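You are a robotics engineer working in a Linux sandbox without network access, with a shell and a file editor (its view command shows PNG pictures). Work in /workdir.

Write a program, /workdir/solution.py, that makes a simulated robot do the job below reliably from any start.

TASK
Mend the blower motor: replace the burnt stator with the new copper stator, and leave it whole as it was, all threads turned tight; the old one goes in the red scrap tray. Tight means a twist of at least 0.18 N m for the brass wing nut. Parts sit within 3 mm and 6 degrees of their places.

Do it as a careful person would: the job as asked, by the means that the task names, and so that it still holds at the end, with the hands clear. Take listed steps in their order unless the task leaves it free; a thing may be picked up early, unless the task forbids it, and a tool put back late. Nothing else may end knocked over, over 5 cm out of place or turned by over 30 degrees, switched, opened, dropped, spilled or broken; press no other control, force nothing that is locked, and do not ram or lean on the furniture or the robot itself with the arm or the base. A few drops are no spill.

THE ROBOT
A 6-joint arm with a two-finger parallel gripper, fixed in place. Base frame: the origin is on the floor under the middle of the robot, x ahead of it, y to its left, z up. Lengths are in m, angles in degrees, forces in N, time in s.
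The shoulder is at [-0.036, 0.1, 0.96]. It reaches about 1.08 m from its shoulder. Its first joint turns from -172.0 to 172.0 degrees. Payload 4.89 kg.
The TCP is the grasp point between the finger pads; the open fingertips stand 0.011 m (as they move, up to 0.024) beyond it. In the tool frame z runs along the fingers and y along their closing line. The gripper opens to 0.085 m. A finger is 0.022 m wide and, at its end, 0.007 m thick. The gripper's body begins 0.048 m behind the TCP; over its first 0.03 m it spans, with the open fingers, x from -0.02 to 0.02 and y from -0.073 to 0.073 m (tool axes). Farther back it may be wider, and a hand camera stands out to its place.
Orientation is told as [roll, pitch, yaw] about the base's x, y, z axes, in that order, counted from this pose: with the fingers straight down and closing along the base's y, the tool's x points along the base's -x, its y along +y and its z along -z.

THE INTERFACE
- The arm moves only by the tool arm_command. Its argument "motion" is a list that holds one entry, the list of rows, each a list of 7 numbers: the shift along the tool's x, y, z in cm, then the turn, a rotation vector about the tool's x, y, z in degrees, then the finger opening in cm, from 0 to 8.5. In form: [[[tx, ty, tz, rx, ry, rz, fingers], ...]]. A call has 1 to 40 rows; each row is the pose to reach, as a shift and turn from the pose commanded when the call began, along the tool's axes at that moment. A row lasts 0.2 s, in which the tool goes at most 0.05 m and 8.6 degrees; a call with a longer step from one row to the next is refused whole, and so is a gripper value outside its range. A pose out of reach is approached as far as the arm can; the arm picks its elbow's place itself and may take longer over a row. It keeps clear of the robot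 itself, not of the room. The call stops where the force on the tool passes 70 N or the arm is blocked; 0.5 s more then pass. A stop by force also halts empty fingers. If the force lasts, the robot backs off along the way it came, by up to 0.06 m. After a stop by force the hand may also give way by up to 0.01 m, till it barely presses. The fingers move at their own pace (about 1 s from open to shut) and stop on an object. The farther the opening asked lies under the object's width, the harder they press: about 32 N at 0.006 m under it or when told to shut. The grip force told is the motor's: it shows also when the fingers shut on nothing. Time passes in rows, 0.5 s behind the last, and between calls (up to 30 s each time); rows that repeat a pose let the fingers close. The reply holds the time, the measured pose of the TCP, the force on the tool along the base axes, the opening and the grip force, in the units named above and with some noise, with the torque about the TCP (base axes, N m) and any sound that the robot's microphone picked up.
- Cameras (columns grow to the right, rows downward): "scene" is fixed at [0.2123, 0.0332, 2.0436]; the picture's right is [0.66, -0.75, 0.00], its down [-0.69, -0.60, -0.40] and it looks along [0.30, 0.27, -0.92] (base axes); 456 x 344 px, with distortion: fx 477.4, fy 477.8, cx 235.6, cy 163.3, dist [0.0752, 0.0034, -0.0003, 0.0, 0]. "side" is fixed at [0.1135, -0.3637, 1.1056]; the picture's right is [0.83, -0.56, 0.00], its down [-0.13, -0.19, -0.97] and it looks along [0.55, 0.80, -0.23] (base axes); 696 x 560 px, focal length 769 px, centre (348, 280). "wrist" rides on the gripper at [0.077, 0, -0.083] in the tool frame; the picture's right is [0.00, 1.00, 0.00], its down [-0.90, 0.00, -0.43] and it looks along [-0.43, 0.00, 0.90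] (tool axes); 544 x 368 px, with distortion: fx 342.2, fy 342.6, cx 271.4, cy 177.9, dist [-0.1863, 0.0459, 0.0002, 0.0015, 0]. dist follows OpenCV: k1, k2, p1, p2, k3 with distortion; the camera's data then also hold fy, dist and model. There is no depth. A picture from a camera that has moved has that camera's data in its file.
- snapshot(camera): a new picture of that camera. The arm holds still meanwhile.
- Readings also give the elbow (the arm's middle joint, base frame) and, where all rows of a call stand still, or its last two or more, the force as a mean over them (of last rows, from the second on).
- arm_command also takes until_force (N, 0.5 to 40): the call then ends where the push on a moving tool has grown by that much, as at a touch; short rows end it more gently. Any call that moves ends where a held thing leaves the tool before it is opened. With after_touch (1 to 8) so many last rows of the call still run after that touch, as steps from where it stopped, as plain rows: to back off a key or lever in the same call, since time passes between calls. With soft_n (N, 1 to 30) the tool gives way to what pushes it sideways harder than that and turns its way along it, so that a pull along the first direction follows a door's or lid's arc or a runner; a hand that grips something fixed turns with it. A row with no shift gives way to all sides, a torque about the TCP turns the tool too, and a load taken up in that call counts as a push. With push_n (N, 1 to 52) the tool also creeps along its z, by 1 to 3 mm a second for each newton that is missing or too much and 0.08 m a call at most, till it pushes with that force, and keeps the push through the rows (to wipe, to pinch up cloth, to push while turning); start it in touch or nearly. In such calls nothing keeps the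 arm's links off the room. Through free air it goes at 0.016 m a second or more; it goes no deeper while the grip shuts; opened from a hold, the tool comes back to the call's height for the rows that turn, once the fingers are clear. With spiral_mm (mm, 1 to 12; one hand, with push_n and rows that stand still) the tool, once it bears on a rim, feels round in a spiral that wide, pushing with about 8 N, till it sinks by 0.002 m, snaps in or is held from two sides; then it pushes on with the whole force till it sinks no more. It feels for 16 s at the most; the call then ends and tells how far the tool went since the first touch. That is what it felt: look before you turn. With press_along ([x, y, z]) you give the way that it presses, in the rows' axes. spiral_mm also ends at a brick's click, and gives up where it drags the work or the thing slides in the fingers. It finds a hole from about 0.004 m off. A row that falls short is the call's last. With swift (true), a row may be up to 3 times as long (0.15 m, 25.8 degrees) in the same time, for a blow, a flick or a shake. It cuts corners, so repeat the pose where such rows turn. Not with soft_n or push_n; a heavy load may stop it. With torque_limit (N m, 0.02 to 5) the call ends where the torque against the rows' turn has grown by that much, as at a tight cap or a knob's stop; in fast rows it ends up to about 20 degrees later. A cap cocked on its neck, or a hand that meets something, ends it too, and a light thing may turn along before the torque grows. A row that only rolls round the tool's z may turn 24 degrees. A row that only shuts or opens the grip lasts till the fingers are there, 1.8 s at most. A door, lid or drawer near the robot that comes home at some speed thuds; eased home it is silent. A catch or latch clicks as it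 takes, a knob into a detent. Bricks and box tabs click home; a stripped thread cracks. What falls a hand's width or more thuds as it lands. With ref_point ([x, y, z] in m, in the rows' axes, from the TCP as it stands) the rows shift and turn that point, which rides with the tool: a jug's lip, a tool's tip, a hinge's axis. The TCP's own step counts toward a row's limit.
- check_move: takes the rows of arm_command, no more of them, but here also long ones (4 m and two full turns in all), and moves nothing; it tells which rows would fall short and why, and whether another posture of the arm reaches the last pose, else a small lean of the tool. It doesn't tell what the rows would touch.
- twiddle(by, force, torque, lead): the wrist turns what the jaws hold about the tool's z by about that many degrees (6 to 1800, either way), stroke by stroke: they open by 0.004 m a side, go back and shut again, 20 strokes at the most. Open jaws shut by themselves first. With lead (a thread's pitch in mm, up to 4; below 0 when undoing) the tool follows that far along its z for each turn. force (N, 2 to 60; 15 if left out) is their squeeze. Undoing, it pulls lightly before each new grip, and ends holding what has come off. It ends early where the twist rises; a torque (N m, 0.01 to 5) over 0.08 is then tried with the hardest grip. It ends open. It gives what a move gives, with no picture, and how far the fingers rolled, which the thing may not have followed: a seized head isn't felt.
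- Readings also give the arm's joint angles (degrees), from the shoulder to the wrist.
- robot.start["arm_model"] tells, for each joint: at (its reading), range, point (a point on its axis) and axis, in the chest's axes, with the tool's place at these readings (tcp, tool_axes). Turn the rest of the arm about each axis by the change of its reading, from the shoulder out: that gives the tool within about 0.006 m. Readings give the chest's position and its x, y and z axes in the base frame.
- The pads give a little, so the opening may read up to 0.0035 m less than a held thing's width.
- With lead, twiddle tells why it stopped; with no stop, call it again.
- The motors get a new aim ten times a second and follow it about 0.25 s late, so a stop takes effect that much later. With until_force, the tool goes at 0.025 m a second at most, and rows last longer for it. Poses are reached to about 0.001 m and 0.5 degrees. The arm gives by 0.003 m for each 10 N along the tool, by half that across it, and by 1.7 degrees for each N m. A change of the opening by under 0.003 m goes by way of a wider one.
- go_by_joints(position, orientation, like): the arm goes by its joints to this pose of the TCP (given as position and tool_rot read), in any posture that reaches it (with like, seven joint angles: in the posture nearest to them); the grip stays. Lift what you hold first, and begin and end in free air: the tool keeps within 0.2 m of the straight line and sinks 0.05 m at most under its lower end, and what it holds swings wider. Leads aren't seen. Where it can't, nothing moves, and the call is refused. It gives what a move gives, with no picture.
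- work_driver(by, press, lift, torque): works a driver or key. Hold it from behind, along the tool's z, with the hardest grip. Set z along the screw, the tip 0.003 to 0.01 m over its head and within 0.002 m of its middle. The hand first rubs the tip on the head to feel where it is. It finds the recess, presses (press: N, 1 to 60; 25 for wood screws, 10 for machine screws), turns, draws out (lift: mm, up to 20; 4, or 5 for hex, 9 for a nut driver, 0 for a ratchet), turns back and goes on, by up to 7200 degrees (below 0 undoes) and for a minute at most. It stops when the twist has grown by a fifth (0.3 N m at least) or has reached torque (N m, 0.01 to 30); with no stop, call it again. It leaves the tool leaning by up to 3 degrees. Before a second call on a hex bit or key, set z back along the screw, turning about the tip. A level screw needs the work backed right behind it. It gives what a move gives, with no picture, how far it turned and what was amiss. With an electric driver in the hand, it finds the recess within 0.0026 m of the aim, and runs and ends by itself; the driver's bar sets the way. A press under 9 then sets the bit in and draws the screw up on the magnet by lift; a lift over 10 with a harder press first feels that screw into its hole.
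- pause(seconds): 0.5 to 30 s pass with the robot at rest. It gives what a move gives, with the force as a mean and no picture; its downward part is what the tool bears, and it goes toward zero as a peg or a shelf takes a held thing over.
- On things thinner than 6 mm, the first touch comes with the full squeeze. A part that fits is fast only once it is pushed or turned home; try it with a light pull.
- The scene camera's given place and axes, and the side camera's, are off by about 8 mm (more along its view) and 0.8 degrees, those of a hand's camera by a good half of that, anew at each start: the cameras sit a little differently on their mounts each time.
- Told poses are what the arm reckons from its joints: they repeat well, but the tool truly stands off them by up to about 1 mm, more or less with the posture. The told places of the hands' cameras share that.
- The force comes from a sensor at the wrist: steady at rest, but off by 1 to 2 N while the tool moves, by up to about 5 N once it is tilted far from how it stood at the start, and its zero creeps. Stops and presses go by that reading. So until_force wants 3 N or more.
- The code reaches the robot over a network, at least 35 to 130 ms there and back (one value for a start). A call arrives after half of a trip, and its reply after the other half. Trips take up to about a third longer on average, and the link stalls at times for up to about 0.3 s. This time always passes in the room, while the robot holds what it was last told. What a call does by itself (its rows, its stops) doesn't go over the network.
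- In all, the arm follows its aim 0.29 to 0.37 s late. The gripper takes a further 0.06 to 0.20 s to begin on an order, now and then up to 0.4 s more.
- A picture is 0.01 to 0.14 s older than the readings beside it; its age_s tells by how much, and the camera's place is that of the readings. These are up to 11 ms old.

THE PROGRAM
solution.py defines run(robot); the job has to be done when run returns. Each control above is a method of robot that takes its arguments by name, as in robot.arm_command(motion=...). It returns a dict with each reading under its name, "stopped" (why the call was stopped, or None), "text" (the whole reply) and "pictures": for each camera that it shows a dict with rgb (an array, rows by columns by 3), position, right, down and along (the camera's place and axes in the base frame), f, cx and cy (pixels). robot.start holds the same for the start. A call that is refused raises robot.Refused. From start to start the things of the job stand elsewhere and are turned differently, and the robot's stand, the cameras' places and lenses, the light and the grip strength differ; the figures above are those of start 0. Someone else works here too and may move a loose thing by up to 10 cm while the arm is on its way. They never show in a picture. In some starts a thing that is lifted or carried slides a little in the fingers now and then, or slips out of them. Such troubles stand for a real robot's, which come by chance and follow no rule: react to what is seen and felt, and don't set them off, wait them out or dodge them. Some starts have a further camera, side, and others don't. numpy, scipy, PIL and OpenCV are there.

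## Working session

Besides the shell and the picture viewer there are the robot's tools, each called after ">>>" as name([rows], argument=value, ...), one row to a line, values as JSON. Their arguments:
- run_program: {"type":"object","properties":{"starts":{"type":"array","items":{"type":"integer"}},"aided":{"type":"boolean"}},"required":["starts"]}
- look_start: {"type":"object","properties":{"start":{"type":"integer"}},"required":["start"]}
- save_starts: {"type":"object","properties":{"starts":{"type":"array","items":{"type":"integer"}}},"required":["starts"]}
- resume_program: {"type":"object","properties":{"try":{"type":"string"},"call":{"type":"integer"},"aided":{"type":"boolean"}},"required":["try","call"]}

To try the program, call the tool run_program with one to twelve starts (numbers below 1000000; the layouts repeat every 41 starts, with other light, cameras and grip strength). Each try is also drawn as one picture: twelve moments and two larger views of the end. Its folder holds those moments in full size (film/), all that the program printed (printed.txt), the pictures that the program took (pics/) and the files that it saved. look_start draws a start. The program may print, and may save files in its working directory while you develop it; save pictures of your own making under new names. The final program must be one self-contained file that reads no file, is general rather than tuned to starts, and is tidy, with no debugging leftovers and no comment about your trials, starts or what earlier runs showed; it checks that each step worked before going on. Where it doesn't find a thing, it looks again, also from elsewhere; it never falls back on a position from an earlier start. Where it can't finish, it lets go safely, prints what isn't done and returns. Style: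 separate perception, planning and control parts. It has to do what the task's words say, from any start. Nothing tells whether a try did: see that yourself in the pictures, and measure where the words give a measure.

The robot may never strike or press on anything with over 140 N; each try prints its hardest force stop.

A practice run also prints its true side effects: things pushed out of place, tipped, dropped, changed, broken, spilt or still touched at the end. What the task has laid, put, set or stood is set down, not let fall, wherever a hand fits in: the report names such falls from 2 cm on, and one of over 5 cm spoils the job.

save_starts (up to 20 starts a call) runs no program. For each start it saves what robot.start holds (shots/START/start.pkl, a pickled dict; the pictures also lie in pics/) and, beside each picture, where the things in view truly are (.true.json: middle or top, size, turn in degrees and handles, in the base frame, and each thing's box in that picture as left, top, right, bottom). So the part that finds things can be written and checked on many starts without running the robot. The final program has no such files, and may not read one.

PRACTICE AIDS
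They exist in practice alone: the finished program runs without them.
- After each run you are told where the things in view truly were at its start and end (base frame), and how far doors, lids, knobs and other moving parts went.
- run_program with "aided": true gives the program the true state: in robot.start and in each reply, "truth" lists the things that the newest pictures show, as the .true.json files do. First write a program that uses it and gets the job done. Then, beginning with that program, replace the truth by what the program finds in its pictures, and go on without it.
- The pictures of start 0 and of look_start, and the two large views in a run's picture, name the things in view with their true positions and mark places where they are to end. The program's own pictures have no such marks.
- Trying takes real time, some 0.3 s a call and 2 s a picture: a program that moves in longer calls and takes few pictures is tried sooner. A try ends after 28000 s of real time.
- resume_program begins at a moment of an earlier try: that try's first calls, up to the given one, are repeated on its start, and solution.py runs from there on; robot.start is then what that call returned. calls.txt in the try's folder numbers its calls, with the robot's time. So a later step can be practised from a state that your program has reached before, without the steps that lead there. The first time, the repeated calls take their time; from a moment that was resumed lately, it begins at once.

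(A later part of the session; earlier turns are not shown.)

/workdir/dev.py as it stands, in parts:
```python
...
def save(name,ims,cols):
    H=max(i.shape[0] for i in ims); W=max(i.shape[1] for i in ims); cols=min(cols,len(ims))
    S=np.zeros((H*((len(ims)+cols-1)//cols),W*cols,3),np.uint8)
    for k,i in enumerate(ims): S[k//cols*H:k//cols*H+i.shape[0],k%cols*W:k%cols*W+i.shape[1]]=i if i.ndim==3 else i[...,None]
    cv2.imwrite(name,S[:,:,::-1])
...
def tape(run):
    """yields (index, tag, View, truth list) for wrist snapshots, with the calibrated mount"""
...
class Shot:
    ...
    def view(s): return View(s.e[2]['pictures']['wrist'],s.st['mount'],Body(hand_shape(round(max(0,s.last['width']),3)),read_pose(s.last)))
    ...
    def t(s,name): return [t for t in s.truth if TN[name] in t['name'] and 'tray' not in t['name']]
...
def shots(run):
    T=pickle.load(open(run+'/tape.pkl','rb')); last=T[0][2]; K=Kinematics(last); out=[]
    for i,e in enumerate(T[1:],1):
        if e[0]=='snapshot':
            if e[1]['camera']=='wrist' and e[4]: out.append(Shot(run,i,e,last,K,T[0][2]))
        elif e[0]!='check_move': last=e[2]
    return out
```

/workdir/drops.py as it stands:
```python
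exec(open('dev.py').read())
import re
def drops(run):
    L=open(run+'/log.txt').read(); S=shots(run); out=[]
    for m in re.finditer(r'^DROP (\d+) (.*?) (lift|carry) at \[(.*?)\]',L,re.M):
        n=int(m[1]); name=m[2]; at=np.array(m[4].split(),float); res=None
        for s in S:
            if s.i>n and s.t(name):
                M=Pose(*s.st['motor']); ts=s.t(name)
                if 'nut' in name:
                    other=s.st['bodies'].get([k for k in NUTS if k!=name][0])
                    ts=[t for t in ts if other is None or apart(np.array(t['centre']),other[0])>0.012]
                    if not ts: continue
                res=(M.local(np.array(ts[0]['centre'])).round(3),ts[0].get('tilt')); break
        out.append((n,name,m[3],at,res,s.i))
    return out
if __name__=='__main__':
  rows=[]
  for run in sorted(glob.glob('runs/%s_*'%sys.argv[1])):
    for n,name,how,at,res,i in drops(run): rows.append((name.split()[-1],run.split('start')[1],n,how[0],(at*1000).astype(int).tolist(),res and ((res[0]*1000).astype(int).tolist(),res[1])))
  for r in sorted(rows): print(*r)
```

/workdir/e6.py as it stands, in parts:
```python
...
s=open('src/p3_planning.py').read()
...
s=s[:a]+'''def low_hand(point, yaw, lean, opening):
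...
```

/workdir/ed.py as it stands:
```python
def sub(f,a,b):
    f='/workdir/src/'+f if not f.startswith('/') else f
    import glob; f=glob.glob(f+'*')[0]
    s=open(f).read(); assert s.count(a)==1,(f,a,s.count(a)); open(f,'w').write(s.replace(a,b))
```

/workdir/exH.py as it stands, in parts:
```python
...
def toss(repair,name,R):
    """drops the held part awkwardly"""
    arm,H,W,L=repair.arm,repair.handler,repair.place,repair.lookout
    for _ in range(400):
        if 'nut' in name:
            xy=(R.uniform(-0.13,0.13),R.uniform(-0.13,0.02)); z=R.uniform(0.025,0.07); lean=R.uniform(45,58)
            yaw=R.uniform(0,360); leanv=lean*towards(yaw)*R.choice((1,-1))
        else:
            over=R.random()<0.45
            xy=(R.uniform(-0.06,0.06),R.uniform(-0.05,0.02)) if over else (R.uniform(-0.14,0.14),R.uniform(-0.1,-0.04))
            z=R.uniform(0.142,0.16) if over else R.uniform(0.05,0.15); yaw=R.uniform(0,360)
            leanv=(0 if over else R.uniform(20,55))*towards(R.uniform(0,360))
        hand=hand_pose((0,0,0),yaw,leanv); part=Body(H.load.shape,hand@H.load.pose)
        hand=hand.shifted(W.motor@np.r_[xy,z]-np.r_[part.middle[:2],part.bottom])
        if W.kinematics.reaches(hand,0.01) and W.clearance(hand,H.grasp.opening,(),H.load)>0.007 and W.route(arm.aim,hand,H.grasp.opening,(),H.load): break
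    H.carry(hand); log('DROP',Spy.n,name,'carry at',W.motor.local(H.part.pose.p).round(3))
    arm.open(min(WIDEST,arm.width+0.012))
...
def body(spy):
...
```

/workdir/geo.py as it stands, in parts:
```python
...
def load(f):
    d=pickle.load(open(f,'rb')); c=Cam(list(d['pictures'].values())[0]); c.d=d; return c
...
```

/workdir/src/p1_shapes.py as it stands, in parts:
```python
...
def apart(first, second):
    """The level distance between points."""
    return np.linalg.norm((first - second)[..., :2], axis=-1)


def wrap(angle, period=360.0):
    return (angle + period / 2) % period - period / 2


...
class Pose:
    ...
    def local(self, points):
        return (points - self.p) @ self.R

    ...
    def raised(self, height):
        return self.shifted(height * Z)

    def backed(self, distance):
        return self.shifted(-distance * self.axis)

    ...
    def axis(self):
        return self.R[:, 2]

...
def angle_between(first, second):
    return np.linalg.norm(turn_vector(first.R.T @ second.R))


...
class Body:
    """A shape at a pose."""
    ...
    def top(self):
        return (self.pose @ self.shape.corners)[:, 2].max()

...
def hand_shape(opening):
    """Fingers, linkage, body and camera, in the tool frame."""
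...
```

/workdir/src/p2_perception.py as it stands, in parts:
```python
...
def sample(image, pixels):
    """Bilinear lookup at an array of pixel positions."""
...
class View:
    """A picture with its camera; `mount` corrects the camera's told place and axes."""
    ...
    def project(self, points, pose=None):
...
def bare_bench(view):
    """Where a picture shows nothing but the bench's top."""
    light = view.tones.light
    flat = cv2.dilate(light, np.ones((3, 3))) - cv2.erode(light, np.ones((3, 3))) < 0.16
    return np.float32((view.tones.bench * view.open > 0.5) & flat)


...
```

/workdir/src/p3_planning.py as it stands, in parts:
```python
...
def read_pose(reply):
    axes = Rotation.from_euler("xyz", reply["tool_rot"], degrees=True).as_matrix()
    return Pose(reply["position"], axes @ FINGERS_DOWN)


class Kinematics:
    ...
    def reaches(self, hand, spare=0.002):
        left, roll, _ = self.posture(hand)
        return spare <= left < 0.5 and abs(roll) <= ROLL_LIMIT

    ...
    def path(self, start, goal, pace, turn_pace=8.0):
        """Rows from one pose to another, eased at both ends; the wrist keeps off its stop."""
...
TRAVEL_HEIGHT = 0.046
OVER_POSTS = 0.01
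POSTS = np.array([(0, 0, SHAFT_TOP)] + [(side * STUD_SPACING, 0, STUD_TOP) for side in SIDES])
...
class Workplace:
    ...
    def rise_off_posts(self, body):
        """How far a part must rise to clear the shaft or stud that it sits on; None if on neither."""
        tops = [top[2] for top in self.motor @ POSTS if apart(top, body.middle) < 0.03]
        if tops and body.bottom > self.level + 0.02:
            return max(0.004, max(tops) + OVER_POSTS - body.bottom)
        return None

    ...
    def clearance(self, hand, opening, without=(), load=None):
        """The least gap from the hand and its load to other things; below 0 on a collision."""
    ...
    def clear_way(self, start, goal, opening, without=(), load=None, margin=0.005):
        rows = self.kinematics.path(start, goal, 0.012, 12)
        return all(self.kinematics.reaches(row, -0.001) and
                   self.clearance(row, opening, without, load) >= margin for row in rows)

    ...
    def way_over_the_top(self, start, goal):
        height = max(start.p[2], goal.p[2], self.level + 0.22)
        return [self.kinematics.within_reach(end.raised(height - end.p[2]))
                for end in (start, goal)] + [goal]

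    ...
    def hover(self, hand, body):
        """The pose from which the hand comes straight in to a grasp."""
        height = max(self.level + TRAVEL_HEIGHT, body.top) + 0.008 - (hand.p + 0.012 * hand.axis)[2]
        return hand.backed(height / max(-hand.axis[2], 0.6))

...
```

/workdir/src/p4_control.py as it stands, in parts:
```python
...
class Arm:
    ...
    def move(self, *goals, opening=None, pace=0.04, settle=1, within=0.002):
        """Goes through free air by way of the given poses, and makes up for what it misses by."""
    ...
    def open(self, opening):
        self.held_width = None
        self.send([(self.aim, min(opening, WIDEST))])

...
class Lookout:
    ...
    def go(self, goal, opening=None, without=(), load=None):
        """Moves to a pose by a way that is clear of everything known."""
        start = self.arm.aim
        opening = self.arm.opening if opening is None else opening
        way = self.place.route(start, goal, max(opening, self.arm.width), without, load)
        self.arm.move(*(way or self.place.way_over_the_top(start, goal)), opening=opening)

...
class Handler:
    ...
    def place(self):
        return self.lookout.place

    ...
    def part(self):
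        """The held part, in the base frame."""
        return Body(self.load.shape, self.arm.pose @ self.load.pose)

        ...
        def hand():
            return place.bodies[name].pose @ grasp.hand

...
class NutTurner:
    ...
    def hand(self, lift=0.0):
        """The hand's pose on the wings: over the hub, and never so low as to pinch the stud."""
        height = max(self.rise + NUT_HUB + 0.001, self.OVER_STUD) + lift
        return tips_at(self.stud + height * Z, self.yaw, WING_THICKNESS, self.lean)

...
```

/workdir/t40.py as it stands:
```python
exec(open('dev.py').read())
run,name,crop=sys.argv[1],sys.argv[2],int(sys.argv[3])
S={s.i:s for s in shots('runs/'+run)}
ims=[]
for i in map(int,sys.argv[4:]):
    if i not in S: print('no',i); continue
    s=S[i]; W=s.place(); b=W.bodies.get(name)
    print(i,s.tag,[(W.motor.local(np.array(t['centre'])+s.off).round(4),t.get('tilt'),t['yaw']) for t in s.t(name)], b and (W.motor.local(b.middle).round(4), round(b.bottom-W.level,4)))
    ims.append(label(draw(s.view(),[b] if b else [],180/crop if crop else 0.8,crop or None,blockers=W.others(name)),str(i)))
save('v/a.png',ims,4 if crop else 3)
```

>>> run_program(starts=[1,4,6,7,10,11,14,15,17,18,20,24], aided=true)

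```text
start 1: the program ran to its end; ended at 640 s after 215 calls; force stops 0; side effects: motor shield on the floor; picture: runs/032_start1/film.png
truly, at the start (base frame, m): new copper stator middle [0.784, 0.445, 0.754], turned -54.0 degrees; motor rotor middle [0.672, 0.502, 0.818], turned -45.0 degrees; motor end shield middle [0.672, 0.502, 0.821], turned -45.0 degrees; brass wing nut middle [0.638, 0.536, 0.837], turned -45.0 degrees; brass wing nut middle [0.705, 0.469, 0.837], turned -45.0 degrees; burnt stator middle [0.672, 0.502, 0.797], turned -45.0 degrees; motor scrap top [0.732, 0.281, 0.739], turned -59.0 degrees; red scrap tray middle [0.732, 0.281, 0.749], turned -59.0 degrees
truly, at the end (base frame, m): new copper stator middle [0.784, 0.445, 0.754], turned -54.0 degrees; motor rotor middle [0.672, 0.502, 0.818], turned -45.0 degrees; white thrust collar middle [0.672, 0.502, 0.812], turned -45.0 degrees; motor end shield middle [0.162, 0.238, 0.019], turned 54.0 degrees; brass wing nut middle [0.562, 0.591, 0.743], turned -45.0 degrees; brass wing nut middle [0.672, 0.405, 0.742], turned -110.0 degrees; burnt stator middle [0.672, 0.502, 0.797], turned -45.0 degrees; motor scrap top [0.732, 0.281, 0.739], turned -59.0 degrees; blower motor leaflet middle [0.87, 0.659, 0.868], turned -46.0 degrees; rotor block middle [0.615, 0.679, 0.747], turned -45.0 degrees; red scrap tray middle [0.732, 0.281, 0.749], turned -59.0 degrees
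Stopping, as the end shield cannot be found. Not done: take the end shield off; put the old stator in the tray; fit the new stator; fit the end shield; screw the right nut on; screw the left nut on; tighten the nuts; check the finished work.
calls 215 t 640.2 cpu 159

start 4: the program ran to its end; ended at 761 s after 334 calls; force stops 0; side effects: none; picture: runs/032_start4/film.png
truly, at the start (base frame, m): new copper stator middle [0.743, 0.347, 0.754], turned -145.0 degrees; motor rotor middle [0.68, 0.48, 0.818], turned -90.0 degrees; motor end shield middle [0.68, 0.48, 0.821], turned -90.0 degrees; brass wing nut middle [0.68, 0.527, 0.837], turned -90.0 degrees; brass wing nut middle [0.68, 0.433, 0.837], turned -90.0 degrees; burnt stator middle [0.68, 0.48, 0.797], turned -90.0 degrees; motor scrap top [0.623, 0.196, 0.739], turned -88.0 degrees; red scrap tray middle [0.623, 0.196, 0.749], turned -88.0 degrees
truly, at the end (base frame, m): new copper stator middle [0.681, 0.48, 0.797], turned 0.0 degrees; motor rotor middle [0.68, 0.48, 0.818], turned -90.0 degrees; white thrust collar middle [0.68, 0.48, 0.812], turned -89.0 degrees; motor end shield middle [0.588, 0.487, 0.754], turned -132.0 degrees; brass wing nut middle [0.674, 0.593, 0.743], turned -90.0 degrees; brass wing nut middle [0.563, 0.432, 0.743], turned 77.0 degrees; burnt stator middle [0.622, 0.192, 0.758], turned -120.0 degrees; motor scrap top [0.622, 0.192, 0.739], turned -88.0 degrees; rotor block middle [0.765, 0.645, 0.747], turned -90.0 degrees; red scrap tray middle [0.622, 0.192, 0.749], turned -88.0 degrees; blower motor leaflet middle [0.941, 0.552, 0.868], turned -87.0 degrees
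Stopping, as the same step goes wrong again and again. Not done: fit the end shield; screw the right nut on; screw the left nut on; tighten the nuts; check the finished work.
calls 334 t 760.9 cpu 81

start 6: the program ran to its end; ended at 474 s after 199 calls; force stops 0; side effects: rig keys lead a was pushed out of place; rig keys lead b was pushed out of place; picture: runs/032_start6/film.png
truly, at the start (base frame, m): new copper stator middle [0.846, 0.337, 0.754], turned -174.0 degrees; motor rotor middle [0.78, 0.48, 0.818], turned -90.0 degrees; motor end shield middle [0.78, 0.48, 0.821], turned -90.0 degrees; brass wing nut middle [0.78, 0.527, 0.837], turned -90.0 degrees; brass wing nut middle [0.78, 0.433, 0.837], turned -90.0 degrees; burnt stator middle [0.78, 0.48, 0.797], turned -90.0 degrees; motor scrap top [0.699, 0.224, 0.739], turned -74.0 degrees; green lead middle [0.68, -0.015, 0.738]; red lead middle [0.679, -0.155, 0.738]; green plug middle [0.777, 0.011, 0.741], turned -90.0 degrees; green plug middle [0.777, -0.041, 0.741], turned -90.0 degrees; red plug middle [0.777, -0.129, 0.741], turned -90.0 degrees; red scrap tray middle [0.699, 0.224, 0.749], turned -74.0 degrees; red plug middle [0.777, -0.181, 0.741], turned -90.0 degrees
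truly, at the end (base frame, m): new copper stator middle [0.743, -0.082, 0.771], turned -116.0 degrees; motor rotor middle [0.78, 0.48, 0.818], turned -90.0 degrees; white thrust collar middle [0.78, 0.481, 0.812], turned -90.0 degrees; motor end shield middle [0.662, 0.512, 0.755], turned -92.0 degrees; brass wing nut middle [0.79, 0.587, 0.741], turned -122.0 degrees; brass wing nut middle [0.674, 0.433, 0.743], turned -90.0 degrees; burnt stator middle [0.698, 0.225, 0.758], turned -119.0 degrees; motor scrap top [0.699, 0.224, 0.739], turned -74.0 degrees; rotor block middle [0.865, 0.645, 0.747], turned -90.0 degrees
Stopping, as the new stator cannot be found. Not done: fit the new stator; fit the end shield; screw the right nut on; screw the left nut on; tighten the nuts; check the finished work.
calls 199 t 474.1 cpu 34

start 7: the program ran to its end; ended at 816 s after 354 calls; force stops 0; side effects: none; picture: runs/032_start7/film.png
truly, at the start (base frame, m): new copper stator middle [0.902, -0.04, 0.754], turned 106.0 degrees; motor rotor middle [0.83, 0.08, 0.818], turned -90.0 degrees; motor end shield middle [0.83, 0.08, 0.821], turned -90.0 degrees; brass wing nut middle [0.83, 0.127, 0.837], turned -90.0 degrees; brass wing nut middle [0.83, 0.033, 0.837], turned -90.0 degrees; burnt stator middle [0.83, 0.08, 0.797], turned -90.0 degrees; motor scrap top [0.751, -0.181, 0.739], turned -79.0 degrees; red scrap tray middle [0.751, -0.181, 0.749], turned -79.0 degrees
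truly, at the end (base frame, m): new copper stator middle [0.83, 0.08, 0.797], turned 91.0 degrees; motor rotor middle [0.83, 0.08, 0.818], turned -97.0 degrees; motor end shield middle [0.83, 0.08, 0.821], turned -90.0 degrees; brass wing nut middle [0.83, 0.127, 0.841], turned 60.0 degrees; brass wing nut middle [0.83, 0.033, 0.841], turned -127.0 degrees; burnt stator middle [0.763, -0.231, 0.758], turned 102.0 degrees; motor scrap top [0.763, -0.231, 0.739], turned -84.0 degrees; blower motor leaflet middle [1.085, 0.047, 0.868], turned -91.0 degrees; rotor block middle [0.915, 0.245, 0.747], turned -90.0 degrees
Done: the new stator is in, both nuts are tight and the old stator is in the tray.
calls 354 t 815.6 cpu 49

start 10: the program ran to its end; ended at 548 s after 241 calls; force stops 0; side effects: none; picture: runs/032_start10/film.png
truly, at the start (base frame, m): new copper stator middle [0.708, 0.459, 0.754], turned -168.0 degrees; motor rotor middle [0.68, 0.58, 0.818], turned -90.0 degrees; motor end shield middle [0.68, 0.58, 0.821], turned -90.0 degrees; brass wing nut middle [0.68, 0.627, 0.837], turned -90.0 degrees; brass wing nut middle [0.68, 0.533, 0.837], turned -90.0 degrees; burnt stator middle [0.68, 0.58, 0.797], turned -90.0 degrees; motor scrap top [0.577, 0.337, 0.739], turned -81.0 degrees
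truly, at the end (base frame, m): new copper stator middle [0.818, 0.607, 0.754], turned -145.0 degrees; motor rotor middle [0.68, 0.58, 0.818], turned -92.0 degrees; white thrust collar middle [0.68, 0.58, 0.812], turned -93.0 degrees; motor end shield middle [0.548, 0.645, 0.755], turned -90.0 degrees; brass wing nut middle [0.604, 0.628, 0.743], turned -91.0 degrees; brass wing nut middle [0.562, 0.527, 0.743], turned -90.0 degrees; burnt stator middle [0.577, 0.336, 0.758], turned -135.0 degrees; motor scrap top [0.577, 0.337, 0.739], turned -81.0 degrees; blower motor leaflet middle [0.954, 0.632, 0.868], turned -90.0 degrees; rotor block middle [0.765, 0.745, 0.747], turned -90.0 degrees; red scrap tray middle [0.577, 0.337, 0.749], turned -81.0 degrees
Stopping, as the same step goes wrong again and again. Not done: fit the new stator; fit the end shield; screw the right nut on; screw the left nut on; tighten the nuts; check the finished work.
calls 241 t 547.5 cpu 38

start 11: the program ran to its end; ended at 803 s after 348 calls; force stops 1, the hardest at 99 N; side effects: none; picture: runs/032_start11/film.png
truly, at the start (base frame, m): new copper stator middle [0.761, 0.523, 0.754], turned -158.0 degrees; motor rotor middle [0.68, 0.63, 0.818], turned -90.0 degrees; motor end shield middle [0.68, 0.63, 0.821], turned -90.0 degrees; brass wing nut middle [0.68, 0.677, 0.837], turned -90.0 degrees; brass wing nut middle [0.68, 0.583, 0.837], turned -90.0 degrees; burnt stator middle [0.68, 0.63, 0.797], turned -90.0 degrees; motor scrap top [0.739, 0.346, 0.739], turned 176.0 degrees
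truly, at the end (base frame, m): new copper stator middle [0.68, 0.629, 0.797], turned -136.0 degrees; motor rotor middle [0.68, 0.63, 0.818], turned -90.0 degrees; motor end shield middle [0.68, 0.63, 0.821], turned -90.0 degrees; brass wing nut middle [0.68, 0.677, 0.841], turned -81.0 degrees; brass wing nut middle [0.68, 0.583, 0.841], turned -86.0 degrees; burnt stator middle [0.741, 0.346, 0.758], turned -109.0 degrees; motor scrap top [0.739, 0.346, 0.739], turned 176.0 degrees; blower motor leaflet middle [0.94, 0.597, 0.868], turned -89.0 degrees; rotor block middle [0.765, 0.795, 0.747], turned -90.0 degrees; red scrap tray middle [0.739, 0.346, 0.749], turned 176.0 degrees
Done: the new stator is in, both nuts are tight and the old stator is in the tray.
calls 348 t 802.9 cpu 52

start 14: the program ran to its end; ended at 1033 s after 471 calls; force stops 0; side effects: none; picture: runs/032_start14/film.png
truly, at the start (base frame, m): new copper stator middle [0.657, 0.438, 0.754], turned -54.0 degrees; motor rotor middle [0.73, 0.58, 0.818], turned -90.0 degrees; motor end shield middle [0.73, 0.58, 0.821], turned -90.0 degrees; brass wing nut middle [0.73, 0.627, 0.837], turned -90.0 degrees; brass wing nut middle [0.73, 0.533, 0.837], turned -90.0 degrees; burnt stator middle [0.73, 0.58, 0.797], turned -90.0 degrees; motor scrap top [0.738, 0.294, 0.739], turned -84.0 degrees
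truly, at the end (base frame, m): new copper stator middle [0.73, 0.58, 0.797], turned 45.0 degrees; motor rotor middle [0.73, 0.58, 0.818], turned -92.0 degrees; motor end shield middle [0.73, 0.58, 0.821], turned -90.0 degrees; brass wing nut middle [0.73, 0.627, 0.841], turned -85.0 degrees; brass wing nut middle [0.73, 0.533, 0.841], turned 89.0 degrees; burnt stator middle [0.739, 0.293, 0.758], turned -104.0 degrees; motor scrap top [0.739, 0.287, 0.739], turned -79.0 degrees; blower motor leaflet middle [0.968, 0.577, 0.868], turned -91.0 degrees; rotor block middle [0.815, 0.745, 0.747], turned -90.0 degrees; red scrap tray middle [0.739, 0.287, 0.749], turned -79.0 degrees
Done: the new stator is in, both nuts are tight and the old stator is in the tray.
calls 471 t 1033.0 cpu 58

start 15: the program ran to its end; ended at 999 s after 464 calls; force stops 0; side effects: none; picture: runs/032_start15/film.png
truly, at the start (base frame, m): new copper stator middle [0.799, -0.362, 0.754], turned 147.0 degrees; motor rotor middle [0.714, -0.318, 0.818], turned -135.0 degrees; motor end shield middle [0.714, -0.318, 0.821], turned -135.0 degrees; brass wing nut middle [0.747, -0.285, 0.837], turned -135.0 degrees; brass wing nut middle [0.681, -0.351, 0.837], turned -135.0 degrees; burnt stator middle [0.714, -0.318, 0.797], turned -135.0 degrees; motor scrap top [0.547, -0.506, 0.739], turned -158.0 degrees; green lead middle [0.293, -0.597, 0.738]; green plug middle [0.381, -0.648, 0.741], turned -135.0 degrees; green plug middle [0.344, -0.684, 0.741], turned -135.0 degrees; red scrap tray middle [0.547, -0.506, 0.749], turned -158.0 degrees; red plug middle [0.282, -0.747, 0.741], turned -135.0 degrees; red lead middle [0.194, -0.696, 0.738]; red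 plug middle [0.245, -0.783, 0.741], turned -135.0 degrees
truly, at the end (base frame, m): new copper stator middle [0.714, -0.318, 0.797], turned 136.0 degrees; motor rotor middle [0.714, -0.318, 0.818], turned -133.0 degrees; motor end shield middle [0.714, -0.318, 0.821], turned -135.0 degrees; brass wing nut middle [0.747, -0.285, 0.841], turned 27.0 degrees; brass wing nut middle [0.681, -0.351, 0.841], turned 20.0 degrees; burnt stator middle [0.548, -0.506, 0.758], turned -171.0 degrees; motor scrap top [0.548, -0.506, 0.739], turned -158.0 degrees; blower motor leaflet middle [0.891, -0.501, 0.868], turned -133.0 degrees; rotor block middle [0.891, -0.261, 0.747], turned -135.0 degrees; red scrap tray middle [0.548, -0.506, 0.749], turned -158.0 degrees
Done: the new stator is in, both nuts are tight and the old stator is in the tray.
calls 464 t 998.5 cpu 79

start 17: the program ran to its end; ended at 1041 s after 501 calls; force stops 0; side effects: none; picture: runs/032_start17/film.png
truly, at the start (base frame, m): new copper stator middle [0.603, 0.293, 0.754], turned 122.0 degrees; motor rotor middle [0.68, 0.43, 0.818], turned -90.0 degrees; motor end shield middle [0.68, 0.43, 0.821], turned -90.0 degrees; brass wing nut middle [0.68, 0.477, 0.837], turned -90.0 degrees; brass wing nut middle [0.68, 0.383, 0.837], turned -90.0 degrees; burnt stator middle [0.68, 0.43, 0.797], turned -90.0 degrees; motor scrap top [0.737, 0.254, 0.739], turned -97.0 degrees
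truly, at the end (base frame, m): new copper stator middle [0.68, 0.43, 0.797], turned 136.0 degrees; motor rotor middle [0.68, 0.43, 0.818], turned -91.0 degrees; motor end shield middle [0.68, 0.43, 0.821], turned -90.0 degrees; brass wing nut middle [0.68, 0.477, 0.841], turned -92.0 degrees; brass wing nut middle [0.68, 0.383, 0.841], turned -99.0 degrees; burnt stator middle [0.737, 0.254, 0.758], turned -117.0 degrees; motor scrap top [0.737, 0.254, 0.739], turned -97.0 degrees; blower motor leaflet middle [0.924, 0.418, 0.868], turned -89.0 degrees; rotor block middle [0.765, 0.595, 0.747], turned -90.0 degrees; red scrap tray middle [0.737, 0.254, 0.749], turned -97.0 degrees
Done: the new stator is in, both nuts are tight and the old stator is in the tray.
calls 501 t 1041.3 cpu 76

start 18: the program ran to its end; ended at 1159 s after 515 calls; force stops 0; side effects: none; picture: runs/032_start18/film.png
truly, at the start (base frame, m): new copper stator middle [0.687, 0.453, 0.754], turned -109.0 degrees; motor rotor middle [0.68, 0.58, 0.818], turned -90.0 degrees; motor end shield middle [0.68, 0.58, 0.821], turned -90.0 degrees; brass wing nut middle [0.68, 0.627, 0.837], turned -90.0 degrees; brass wing nut middle [0.68, 0.533, 0.837], turned -90.0 degrees; burnt stator middle [0.68, 0.58, 0.797], turned -90.0 degrees; motor scrap top [0.6, 0.309, 0.739], turned -101.0 degrees
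truly, at the end (base frame, m): new copper stator middle [0.68, 0.58, 0.797], turned -92.0 degrees; motor rotor middle [0.68, 0.58, 0.818], turned -90.0 degrees; motor end shield middle [0.68, 0.58, 0.821], turned 90.0 degrees; brass wing nut middle [0.68, 0.627, 0.841], turned -84.0 degrees; brass wing nut middle [0.68, 0.533, 0.841], turned 91.0 degrees; burnt stator middle [0.594, 0.311, 0.758], turned -98.0 degrees; motor scrap top [0.594, 0.311, 0.739], turned -101.0 degrees; blower motor leaflet middle [0.935, 0.626, 0.868], turned -92.0 degrees; rotor block middle [0.765, 0.745, 0.747], turned -90.0 degrees; red scrap tray middle [0.594, 0.311, 0.749], turned -101.0 degrees
Done: the new stator is in, both nuts are tight and the old stator is in the tray.
calls 515 t 1159.0 cpu 113

start 20: the program ran to its end; ended at 903 s after 415 calls; force stops 0; side effects: none; picture: runs/032_start20/film.png
truly, at the start (base frame, m): new copper stator middle [0.646, 0.405, 0.754], turned -151.0 degrees; motor rotor middle [0.78, 0.48, 0.818], turned -90.0 degrees; motor end shield middle [0.78, 0.48, 0.821], turned -90.0 degrees; brass wing nut middle [0.78, 0.527, 0.837], turned -90.0 degrees; brass wing nut middle [0.78, 0.433, 0.837], turned -90.0 degrees; burnt stator middle [0.78, 0.48, 0.797], turned -90.0 degrees; motor scrap top [0.805, 0.295, 0.739], turned 26.0 degrees
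truly, at the end (base frame, m): new copper stator middle [0.78, 0.48, 0.797], turned -135.0 degrees; motor rotor middle [0.78, 0.48, 0.818], turned -90.0 degrees; motor end shield middle [0.78, 0.48, 0.821], turned -90.0 degrees; brass wing nut middle [0.78, 0.527, 0.841], turned -93.0 degrees; brass wing nut middle [0.78, 0.433, 0.841], turned 82.0 degrees; burnt stator middle [0.805, 0.296, 0.758], turned -109.0 degrees; motor scrap top [0.805, 0.295, 0.739], turned 26.0 degrees; blower motor leaflet middle [1.018, 0.501, 0.868], turned -91.0 degrees; red scrap tray middle [0.805, 0.295, 0.749], turned 26.0 degrees; rotor block middle [0.865, 0.645, 0.747], turned -90.0 degrees
Done: the new stator is in, both nuts are tight and the old stator is in the tray.
calls 415 t 902.7 cpu 63

start 24: the program ran to its end; ended at 1118 s after 527 calls; force stops 0; side effects: none; picture: runs/032_start24/film.png
truly, at the start (base frame, m): new copper stator middle [0.801, 0.398, 0.754], turned -94.0 degrees; motor rotor middle [0.73, 0.53, 0.818], turned -90.0 degrees; motor end shield middle [0.73, 0.53, 0.821], turned -90.0 degrees; brass wing nut middle [0.73, 0.577, 0.837], turned -90.0 degrees; brass wing nut middle [0.73, 0.483, 0.837], turned -90.0 degrees; burnt stator middle [0.73, 0.53, 0.797], turned -90.0 degrees; motor scrap top [0.661, 0.376, 0.739], turned -116.0 degrees; green lead middle [0.63, 0.035, 0.738]; green plug middle [0.727, 0.061, 0.741], turned -90.0 degrees; green plug middle [0.727, 0.009, 0.741], turned -90.0 degrees; red lead middle [0.629, -0.105, 0.738]; red scrap tray middle [0.661, 0.376, 0.749], turned -116.0 degrees; red plug middle [0.727, -0.079, 0.741], turned -90.0 degrees
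truly, at the end (base frame, m): new copper stator middle [0.731, 0.53, 0.797], turned -47.0 degrees; motor rotor middle [0.73, 0.53, 0.818], turned -89.0 degrees; motor end shield middle [0.73, 0.53, 0.821], turned -90.0 degrees; brass wing nut middle [0.73, 0.577, 0.841], turned -88.0 degrees; brass wing nut middle [0.73, 0.483, 0.841], turned -94.0 degrees; burnt stator middle [0.661, 0.377, 0.758], turned 1.0 degrees; motor scrap top [0.661, 0.376, 0.739], turned -116.0 degrees; blower motor leaflet middle [0.965, 0.556, 0.868], turned -90.0 degrees; red scrap tray middle [0.661, 0.376, 0.749], turned -116.0 degrees; rotor block middle [0.815, 0.695, 0.747], turned -90.0 degrees
Done: the new stator is in, both nuts are tight and the old stator is in the tray.
calls 527 t 1118.2 cpu 84
```

```bash
cd /workdir; python3 drops.py 032 | grep -v '^nut'; python3 drops.py 032 | grep '^nut' | awk '{print $NF}' | sort | uniq -c
```

```text
shield 1 129 c [-9, -57, 144] ([-175, -547, -716], 180)
shield 10 130 c [-52, -99, 109] ([-65, -132, 21], 0)
shield 11 132 c [48, -138, 46] ([51, -125, 20], 0)
shield 11 208 c [52, -126, 132] ([18, -99, 24], 6)
shield 11 225 l [19, -101, 47] ([19, -106, 20], 0)
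shield 14 289 c [42, -138, 110] ([43, -149, 21], 0)
shield 15 159 l [-1, 0, 119] ([0, 0, 86], 0)
shield 15 177 c [6, -133, 46] ([1, -128, 20], 0)
shield 15 284 c [1, -128, 144] ([1, -128, 20], 0)
shield 15 301 c [1, -128, 81] ([5, -135, 20], 0)
shield 17 138 c [-42, -128, 58] ([-41, -122, 21], 0)
shield 18 145 c [-76, -45, 144] ([-199, -43, 19], 180)
shield 18 248 l [-190, -70, 84] ([-197, -68, 19], 180)
shield 18 266 c [-60, -46, 162] ([-121, -126, 19], 180)
shield 20 206 c [-125, -152, 96] ([-96, -59, 24], 6)
shield 20 224 c [-12, -7, 144] ([-204, -191, 20], 0)
shield 24 132 l [-1, 0, 101] ([0, 0, 87], 0)
shield 24 283 l [-97, -130, 26] ([-97, -131, 21], 0)
shield 24 301 c [-9, -12, 144] ([-113, -205, 21], 0)
shield 4 118 c [-28, -92, 109] ([-25, -102, 20], 0)
shield 4 239 c [-9, -36, 144] ([-7, -92, 19], 180)
shield 6 115 l [0, 0, 82] ([1, 0, 86], 0)
shield 6 132 c [-36, -113, 80] ([-31, -118, 20], 0)
shield 7 131 c [-37, -110, 81] ([-27, -108, 20], 0)
stator 10 149 c [133, -56, 135] ([77, -158, 20], 180)
stator 10 193 c [11, 3, 144] ([-27, 138, 20], 180)
stator 14 154 l [0, 0, 83] ([1, 0, 63], 0)
stator 14 175 c [130, 4, 144] ([115, -7, 20], 0)
stator 14 218 c [143, -78, 109] ([158, -59, 20], 0)
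stator 14 236 c [79, -29, 144] ([198, -22, 20], 180)
stator 15 194 l [0, 0, 98] ([0, 0, 62], 0)
stator 15 216 c [251, 15, 50] ([241, 14, 23], 0)
stator 17 155 l [0, 0, 103] ([-1, 0, 63], 0)
stator 17 176 l [0, -1, 72] ([-1, 0, 63], 0)
stator 17 218 l [137, -77, 35] ([136, -75, 20], 0)
stator 18 163 c [271, -80, 50] ([257, -71, 23], 0)
stator 18 209 c [83, 5, 144] ([127, 21, 19], 0)
stator 20 150 c [75, -134, 144] ([69, -128, 19], 0)
stator 20 166 l [68, -128, 11] ([69, -128, 19], 0)
stator 24 163 c [62, -28, 144] ([55, 5, 66], 36)
stator 24 183 l [43, 4, 81] ([50, 2, 70], 44)
stator 24 225 l [133, 70, 30] ([135, 72, 20], 0)
stator 24 243 c [135, 71, 109] ([142, 76, 20], 0)
stator 4 136 c [271, -54, 58] ([276, -53, 23], 0)
stator 4 180 c [133, 64, 144] ([129, 130, 19], 180)
stator 4 196 l [128, 130, 40] ([129, 130, 19], 180)
stator 6 173 c [58, 27, 144] ([563, -37, 36], 90)
stator 7 148 l [0, 0, 118] ([-1, 0, 62], 0)
stator 7 169 c [249, -76, 59] ([331, -46, 23], 180)
     22 0)
      1 180)
      1 88)
     11 90)
```

```bash
cd /workdir; echo S4; grep -v '^  ' runs/032_start4/log.txt | awk '/STEP fit the end/{f=1} f' | cut -c1-150 | head -50; echo S10;  grep -v '^  ' runs/032_start10/log.txt | awk '/STEP fit the new/{f=1} f' | cut -c1-150 | head -20; echo S11; grep -n -B8 -A6 -E 'passed|70 N|over ' runs/032_start11/log.txt | cut -c1-230 | head -40
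```

```text
S4
STEP fit the end shield call 225 t 528.2
IDENT 229 end shield ov 0.88 ed 0.85 err [ 0.   0.1 -0.4] tilt 0/0 dyaw -0.1
JUDGE 231 end shield ov 0.82 ed 0.75 err [ 0.3  0.  -0.4] tilt 0/0 dyaw -0.1
JUDGE 234 end shield ov 0.77 ed 0.72 err [ 0.1  0.  -0.4] tilt 0/0 dyaw -0.1
TOOK end shield lean 0 in part 0 w 0.0221/0.0220
DROP 239 end shield carry at [-0.009 -0.036  0.144]
UPSET 240 dropped
FIND end shield ov 0.90 ed 0.81 err [-0.4  0.5  0.9] tilt 178/180 dyaw -0.2; ov 0.51 ed 0.27 err [ 12.1 -27.7  78.1] tilt 0/180 dyaw -62.2;
IDENT 248 end shield ov 0.80 ed 0.76 err [-0.2  0.4  1. ] tilt 179/180 dyaw -0.4
JUDGE 250 end shield ov 0.78 ed 0.50 err [0.7 0.5 1. ] tilt 179/180 dyaw 0.1
JUDGE 253 end shield ov 0.84 ed 0.38 err [1.  1.1 1. ] tilt 179/180 dyaw 0.6
UPSET 253 the end shield is not where it was
FIND end shield ov 0.88 ed 0.78 err [-0.2  0.7  0.6] tilt 178/180 dyaw -0.2; ov 0.55 ed 0.20 err [ -7.2 -22.3  77.6] tilt 0/180 dyaw -78.4;
IDENT 261 end shield ov 0.80 ed 0.76 err [-0.1  0.6  0.9] tilt 178/180 dyaw -0.3
JUDGE 263 end shield ov 0.78 ed 0.45 err [0.9 0.7 0.9] tilt 178/180 dyaw -2.0
JUDGE 266 end shield ov 0.83 ed 0.42 err [0.9 1.  0.9] tilt 178/180 dyaw -3.1
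UPSET 266 the end shield is not where it was
FIND end shield ov 0.88 ed 0.79 err [0.2 1.  0.5] tilt 178/180 dyaw -0.2; ov 0.54 ed 0.22 err [ -2.6 -17.2  73.1] tilt 0/180 dyaw -77.7;
IDENT 274 end shield ov 0.80 ed 0.72 err [-0.2  0.5  0.8] tilt 178/180 dyaw -0.1
JUDGE 276 end shield ov 0.78 ed 0.48 err [0.7 0.6 0.8] tilt 178/180 dyaw 0.2
JUDGE 279 end shield ov 0.82 ed 0.38 err [1.  1.2 0.8] tilt 178/180 dyaw 0.9
UPSET 279 the end shield is not where it was
FIND end shield ov 0.88 ed 0.80 err [0.  1.1 0.4] tilt 178/180 dyaw -0.3; ov 0.54 ed 0.20 err [ -2.1 -20.3  72.2] tilt 0/180 dyaw -76.0;
IDENT 287 end shield ov 0.80 ed 0.74 err [-0.1  0.4  1. ] tilt 179/180 dyaw -0.0
JUDGE 289 end shield ov 0.78 ed 0.51 err [1.  0.5 1. ] tilt 179/180 dyaw 0.1
JUDGE 292 end shield ov 0.83 ed 0.37 err [1.1 1.1 1. ] tilt 179/180 dyaw 0.7
UPSET 292 the end shield is not where it was
FIND end shield ov 0.89 ed 0.80 err [0.2 0.7 0.4] tilt 178/180 dyaw -0.1; ov 0.55 ed 0.20 err [ -2.2 -20.3  72.5] tilt 0/180 dyaw -76.0;
IDENT 300 end shield ov 0.80 ed 0.74 err [0.1 0.6 0.8] tilt 178/180 dyaw -0.3
JUDGE 302 end shield ov 0.78 ed 0.47 err [0.8 0.6 0.8] tilt 178/180 dyaw -2.1
JUDGE 305 end shield ov 0.83 ed 0.38 err [1.4 1.  0.8] tilt 178/180 dyaw -2.7
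UPSET 305 the end shield is not where it was
FIND end shield ov 0.88 ed 0.79 err [0.3 0.5 0.4] tilt 178/180 dyaw -0.4; ov 0.57 ed 0.23 err [ -6.9 -20.7  72.2] tilt 0/180 dyaw -77.6;
IDENT 313 end shield ov 0.80 ed 0.72 err [0.1 0.4 1. ] tilt 178/180 dyaw -0.3
JUDGE 315 end shield ov 0.78 ed 0.48 err [1.  0.6 1. ] tilt 178/180 dyaw 0.0
JUDGE 318 end shield ov 0.83 ed 0.37 err [1.2 1.1 1. ] tilt 178/180 dyaw 1.0
UPSET 318 the end shield is not where it was
FIND end shield ov 0.89 ed 0.78 err [0.1 1.  0.5] tilt 178/180 dyaw -0.2; ov 0.55 ed 0.22 err [ -2.9 -17.5  73.2] tilt 0/180 dyaw -78.4;
IDENT 326 end shield ov 0.80 ed 0.74 err [-0.1  0.5  0.8] tilt 178/180 dyaw -0.1
JUDGE 328 end shield ov 0.77 ed 0.46 err [0.7 0.3 0.8] tilt 178/180 dyaw -2.0
JUDGE 331 end shield ov 0.83 ed 0.39 err [1.  1.  0.8] tilt 178/180 dyaw -2.8
UPSET 331 the end shield is not where it was
STUCK 331 the same step goes wrong again and again
S10
STEP fit the new stator call 180 t 439.9
IDENT 184 new stator ov 0.71 ed 0.68 err [ 0.3 -0.  -0.9] tilt 0/0 dyaw -9.9
PHASE err [ 0.3 -0.  -0.9] tilt 0/0 dyaw -0.8
JUDGE 186 new stator ov 0.76 ed 0.58 err [ 0.3 -0.1 -0.9] tilt 0/0 dyaw -0.8
JUDGE 189 new stator ov 0.77 ed 0.50 err [ 0.2  0.1 -0.9] tilt 0/0 dyaw -0.8
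TOOK new stator lean 0 in part 0 w 0.0728/0.0730
DROP 193 new stator carry at [0.011 0.003 0.144]
UPSET 194 dropped
FIND new stator ov 0.64 ed 0.75 err [-0.5 -0.7 -0.9] tilt 0/180 dyaw 10.0;
IDENT 202 new stator ov 0.74 ed 0.74 err [-0.4 -0.3 -0.9] tilt 0/180 dyaw 10.2
PHASE err [-0.4 -0.3 -0.9] tilt 0/180 dyaw -0.3
UPSET 202 there is no way to grasp the new stator
IDENT 208 new stator ov 0.73 ed 0.68 err [-0.4 -0.3 -0.9] tilt 0/180 dyaw 10.0
PHASE err [-0.4 -0.3 -0.9] tilt 0/180 dyaw -0.5
UPSET 208 there is no way to grasp the new stator
IDENT 214 new stator ov 0.73 ed 0.75 err [-0.3 -0.4 -0.9] tilt 0/180 dyaw -0.0
PHASE err [-0.3 -0.4 -0.9] tilt 0/180 dyaw 0.0
UPSET 214 there is no way to grasp the new stator
IDENT 220 new stator ov 0.74 ed 0.72 err [-0.3 -0.4 -0.9] tilt 0/180 dyaw -3.7
PHASE err [-0.3 -0.4 -0.9] tilt 0/180 dyaw 0.6
S11
133-FIND left nut ov 0.78 ed 0.70 err [-0.9 -0.3  0.1] tilt 0/0 dyaw -1.4; ov 0.34 ed 0.30 err [197.3  94.7   0.1] tilt 0/0 dyaw 87.1;
134-  118 t336 go.move.gsend 9  0.5709 0.6733 0.8219 | 0.2 0.3 97.8 F 0.7 -0.3 0.8 Tz 0.01 w 0.0853 0.0  
135-  119 snap wrist take_nut_off.locate.examine
136-  120 t340 go.move.gsend 14  0.5709 0.6744 0.8224 | -0.2 0.1 7.9 F 0.1 0.0 0.6 Tz 0.0 w 0.0853 0.2  
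137-  121 snap wrist take_nut_off.locate.examine
138-IDENT 121 left nut ov 0.68 ed 0.73 err [-0.7 -0.5  0.1] tilt 0/0 dyaw 0.3
139-STEP take the end shield off call 121 t 339.8
140-  122 t344 go.move.gsend 8  0.6595 0.6274 0.8557 | 0.5 3.3 29.3 F -60.7 -21.2 -1.2 Tz -0.56 w 0.0448 0.0  
141:  123 t345 go.move.gsend 3  0.6598 0.626 0.8541 | 0.4 4.1 29.3 F -8.3 -2.9 2.7 Tz -0.06 w 0.0473 0.0 stopped in row 2: the force on the tool passed its limit at 99 N (the readings are from af 
142-UPSET 123 the arm was stopped on its way
143-  124 t347 recover.open.gsend 1  0.6592 0.6267 0.8539 | 0.4 3.9 29.5 F 0.33 -0.17 0.46 Tz 0.0 w 0.0556 0.1  
144-  125 t350 recover.feel.gsend 12 until=20 0.6636 0.6287 0.9033 | 0.4 3.4 29.5 F 0.6 -0.6 0.5 Tz -0.01 w 0.0556 0.1  
145-  126 t352 go.move.gsend 4  0.6805 0.6304 0.8607 | -0.2 -0.6 30.5 F 0.6 0.0 0.8 Tz 0.01 w 0.0448 0.1  
146-  127 t353 pick.feel.gsend 3 until=4 0.6806 0.631 0.8548 | -0.2 -0.7 30.5 F 0.4 0.0 0.9 Tz 0.01 w 0.0448 0.1  
147-  128 t354 pick.move.gsend 2  0.6805 0.6309 0.8548 | -0.2 -0.7 30.5 F 0.42 -0.09 0.9 Tz 0.01 w 0.0448 0.0  
```

```bash
cd /workdir; python3 - <<'E'
from ed import sub
# routes hold for the opening at the start and for the one on arrival
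sub('p3','''    def clear_way(self, start, goal, opening, without=(), load=None, margin=0.005):
        rows = self.kinematics.path(start, goal, 0.012, 12)
        return all(self.kinematics.reaches(row, -0.001) and
                   self.clearance(row, opening, without, load) >= margin for row in rows)

    def route(self, start, goal, opening, without=(), load=None):
        """The lowest clear way found from one pose to another, as a list of poses, or None."""
        line = [start] + self.kinematics.path(start, goal, 0.005, 2)
        margin = min(0.008, *(self.clearance(end, opening, without, load) - 0.001
                              for end in (start, goal)))
''','''    def clear_way(self, start, goal, openings, load, margin):
        return all(self.kinematics.reaches(row, -0.001) and self.clearance(row, opening, (), load) >= margin
                   for row in self.kinematics.path(start, goal, 0.012, 12) for opening in openings)

    def route(self, start, goal, openings, load=None):
        """The lowest way found between two poses that is clear at each of the openings, or None."""
        line = [start] + self.kinematics.path(start, goal, 0.005, 2)
        margin = min(0.008, *(self.clearance(end, opening, (), load) - 0.001
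                              for end in (start, goal) for opening in openings))
''')
sub('p3','''            if all(self.clear_way(a, b, opening, without, load, margin)
                   for a, b in zip(poses, poses[1:])):
''','''            if all(self.clear_way(a, b, openings, load, margin) for a, b in zip(poses, poses[1:])):
''')
sub('p4','''    def go(self, goal, opening=None, without=(), load=None):
        """Moves to a pose by a way that is clear of everything known."""
        start = self.arm.aim
        opening = self.arm.opening if opening is None else opening
        way = self.place.route(start, goal, max(opening, self.arm.width), without, load)
        self.arm.move(*(way or self.place.way_over_the_top(start, goal)), opening=opening)
''','''    def go(self, goal, opening=None, load=None):
        """Moves to a pose by a way that is clear of everything known."""
        start, width = self.arm.aim, max(self.arm.width, 0.0)
        way = self.place.route(start, goal, (width, opening) if opening else (width,), load)
        self.arm.move(*(way or self.place.way_over_the_top(start, goal)), opening=opening)
''')
sub('p3','''    def rise_off_posts(self, body):
        """How far a part must rise to clear the shaft or stud that it sits on; None if on neither."""
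        tops = [top[2] for top in self.motor @ POSTS if apart(top, body.middle) < 0.03]
        if tops and body.bottom > self.level + 0.02:
            return max(0.004, max(tops) + OVER_POSTS - body.bottom)
        return None
''','''    def posts_at(self, body):
        """The heights of the shaft and studs that a part may sit on."""
        return [top[2] for top in self.motor @ POSTS
                if apart(top, body.middle) < 0.03 and body.bottom > self.level + 0.02]
''')
sub('p3','''        height = max(self.level + TRAVEL_HEIGHT, body.top) + 0.008 - (hand.p + 0.012 * hand.axis)[2]
        return hand.backed(height / max(-hand.axis[2], 0.6))
''','''        top = max(self.level + TRAVEL_HEIGHT, body.top, *self.posts_at(body))
        return hand.backed((top + 0.008 - (hand.p + 0.012 * hand.axis)[2]) / max(-hand.axis[2], 0.6))
''')
sub('p4','''        rise = place.rise_off_posts(part)
        if rise:
            goal = hand.raised(rise)
''','''        if place.posts_at(part):
            goal = hand.raised(max(0.004, max(place.posts_at(part)) + OVER_POSTS - part.bottom))
''')
sub('p4','seen.edges < 0.45 and has_moved','seen.edges < 0.33 and has_moved')
sub('p4','''            self.place.missed.append(self.arm.aim)
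''','')
sub('p4','''            place.missed.append(hand())
''','')
sub('p4','''        self.lookout.go(place.hover(hand(), place.bodies[name]), grasp.opening)
''','''        place.tried.append(hand())
        self.lookout.go(place.hover(hand(), place.bodies[name]), grasp.opening)
''')
sub('p3','self.seated, self.last_seen, self.missed = ','self.seated, self.last_seen, self.tried = ')
sub('p3','''                failures = sum(angle_between(hand, old) < 12 for old in self.missed if apart(old.p, hand.p) < 0.02)
                options.append((grasp.awkwardness + lean / 40 + roll / 120 + 3 * failures, grasp, hand))
''','''                tries = sum(angle_between(hand, old) < 12 for old in self.tried if apart(old.p, hand.p) < 0.02)
                options.append((grasp.awkwardness + lean / 40 + roll / 120 + 3 * tries, grasp, hand))
''')
E
sed -i 's/W.route(arm.aim,hand,H.grasp.opening,(),H.load)/W.route(arm.aim,hand,(H.grasp.opening,),H.load)/' exH.py
grep -n 'missed\|rise_off' src/*; python3 t40.py 032_start10 'new stator' 0 198 200 202
```

```text
src/p4_control.py:257:            raise Upset(f"the fingers missed the {name}")
198 fit_new_stator.locate.look_at [(array([-0.0269,  0.138 ,  0.019 ]), 180, -145.0)] None
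200 fit_new_stator.locate.examine [(array([-0.0269,  0.138 ,  0.019 ]), 180, -145.0)] (array([-0.0266,  0.1375,  0.019 ]), np.float64(0.0))
202 fit_new_stator.locate.examine [(array([-0.0269,  0.138 ,  0.019 ]), 180, -145.0)] (array([-0.0266,  0.1375,  0.019 ]), np.float64(0.0))
```

View /workdir/v/a.png

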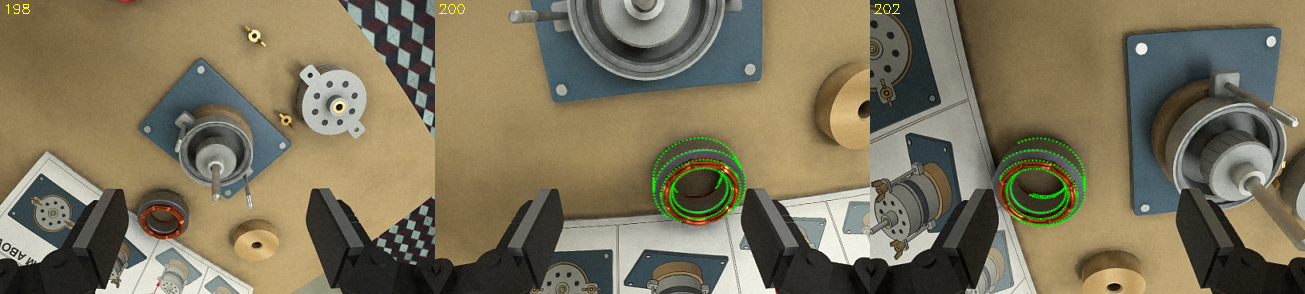

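```bash
cd /workdir; cat > t48.py <<'E'
exec(open('dev.py').read())
ims=[]
for run in sorted(glob.glob('runs/032*')):
    T=pickle.load(open(run+'/tape.pkl','rb')); S=shots(run); s=[s for s in S if 'survey.look_at' in s.tag][0]; W=s.place()
    i0=[i for i,e in enumerate(T) if e[0]=='snapshot' and e[1]['camera']=='wrist'][0]
    v0=View(T[i0][2]['pictures']['wrist'],s.st['mount'],Body(hand_shape(0.085),read_pose(T[i0-1][2])))
    lf=[t for x in S for t in x.truth if 'leaflet' in t['name']][0]
    xs,ys=np.meshgrid(np.arange(-0.4,0.4,0.004),np.arange(0.3,-0.05,-0.004)); P=W.motor@np.stack([xs,ys,0*xs],-1)
    for v in (v0,s.view()):
        im=sample(v.rgb,v.project(P)).copy(); b=sample(bare_bench(v),v.project(P))>0.5; im[b,1]=255
        cv2.line(im,(0,38),(200,38),(255,0,0),1); ims.append(cv2.resize(im,None,fx=1.7,fy=1.7))
    print(run[-7:],W.motor.local(np.array(lf['centre'])).round(3),round(wrap(lf['yaw']-W.motor.yaw),1),lf['size'])
save('v/a.png',ims,4)
E
python3 t48.py
```

```text
_start1 [0.03  0.251 0.133] -1.2 [0.42, 0.193, 0.265]
start10 [-0.046  0.243  0.133] -1.0 [0.42, 0.193, 0.265]
start11 [0.033 0.26  0.133] 1.0 [0.42, 0.193, 0.265]
start14 [0.004 0.238 0.133] -1.0 [0.42, 0.193, 0.265]
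start15 [0.004 0.255 0.133] 2.1 [0.42, 0.193, 0.265]
start17 [0.011 0.244 0.133] 1.0 [0.42, 0.193, 0.265]
start18 [-0.047  0.255  0.133] -1.9 [0.42, 0.193, 0.265]
start20 [-0.02   0.239  0.133] -1.1 [0.42, 0.193, 0.265]
start24 [-0.026  0.235  0.133] -0.0 [0.42, 0.193, 0.265]
_start4 [-0.07   0.256  0.132] 2.1 [0.42, 0.193, 0.265]
_start6 [0.014 0.252 0.133] 1.9 [0.42, 0.193, 0.265]
_start7 [0.033 0.255 0.132] -1.1 [0.42, 0.193, 0.265]
```

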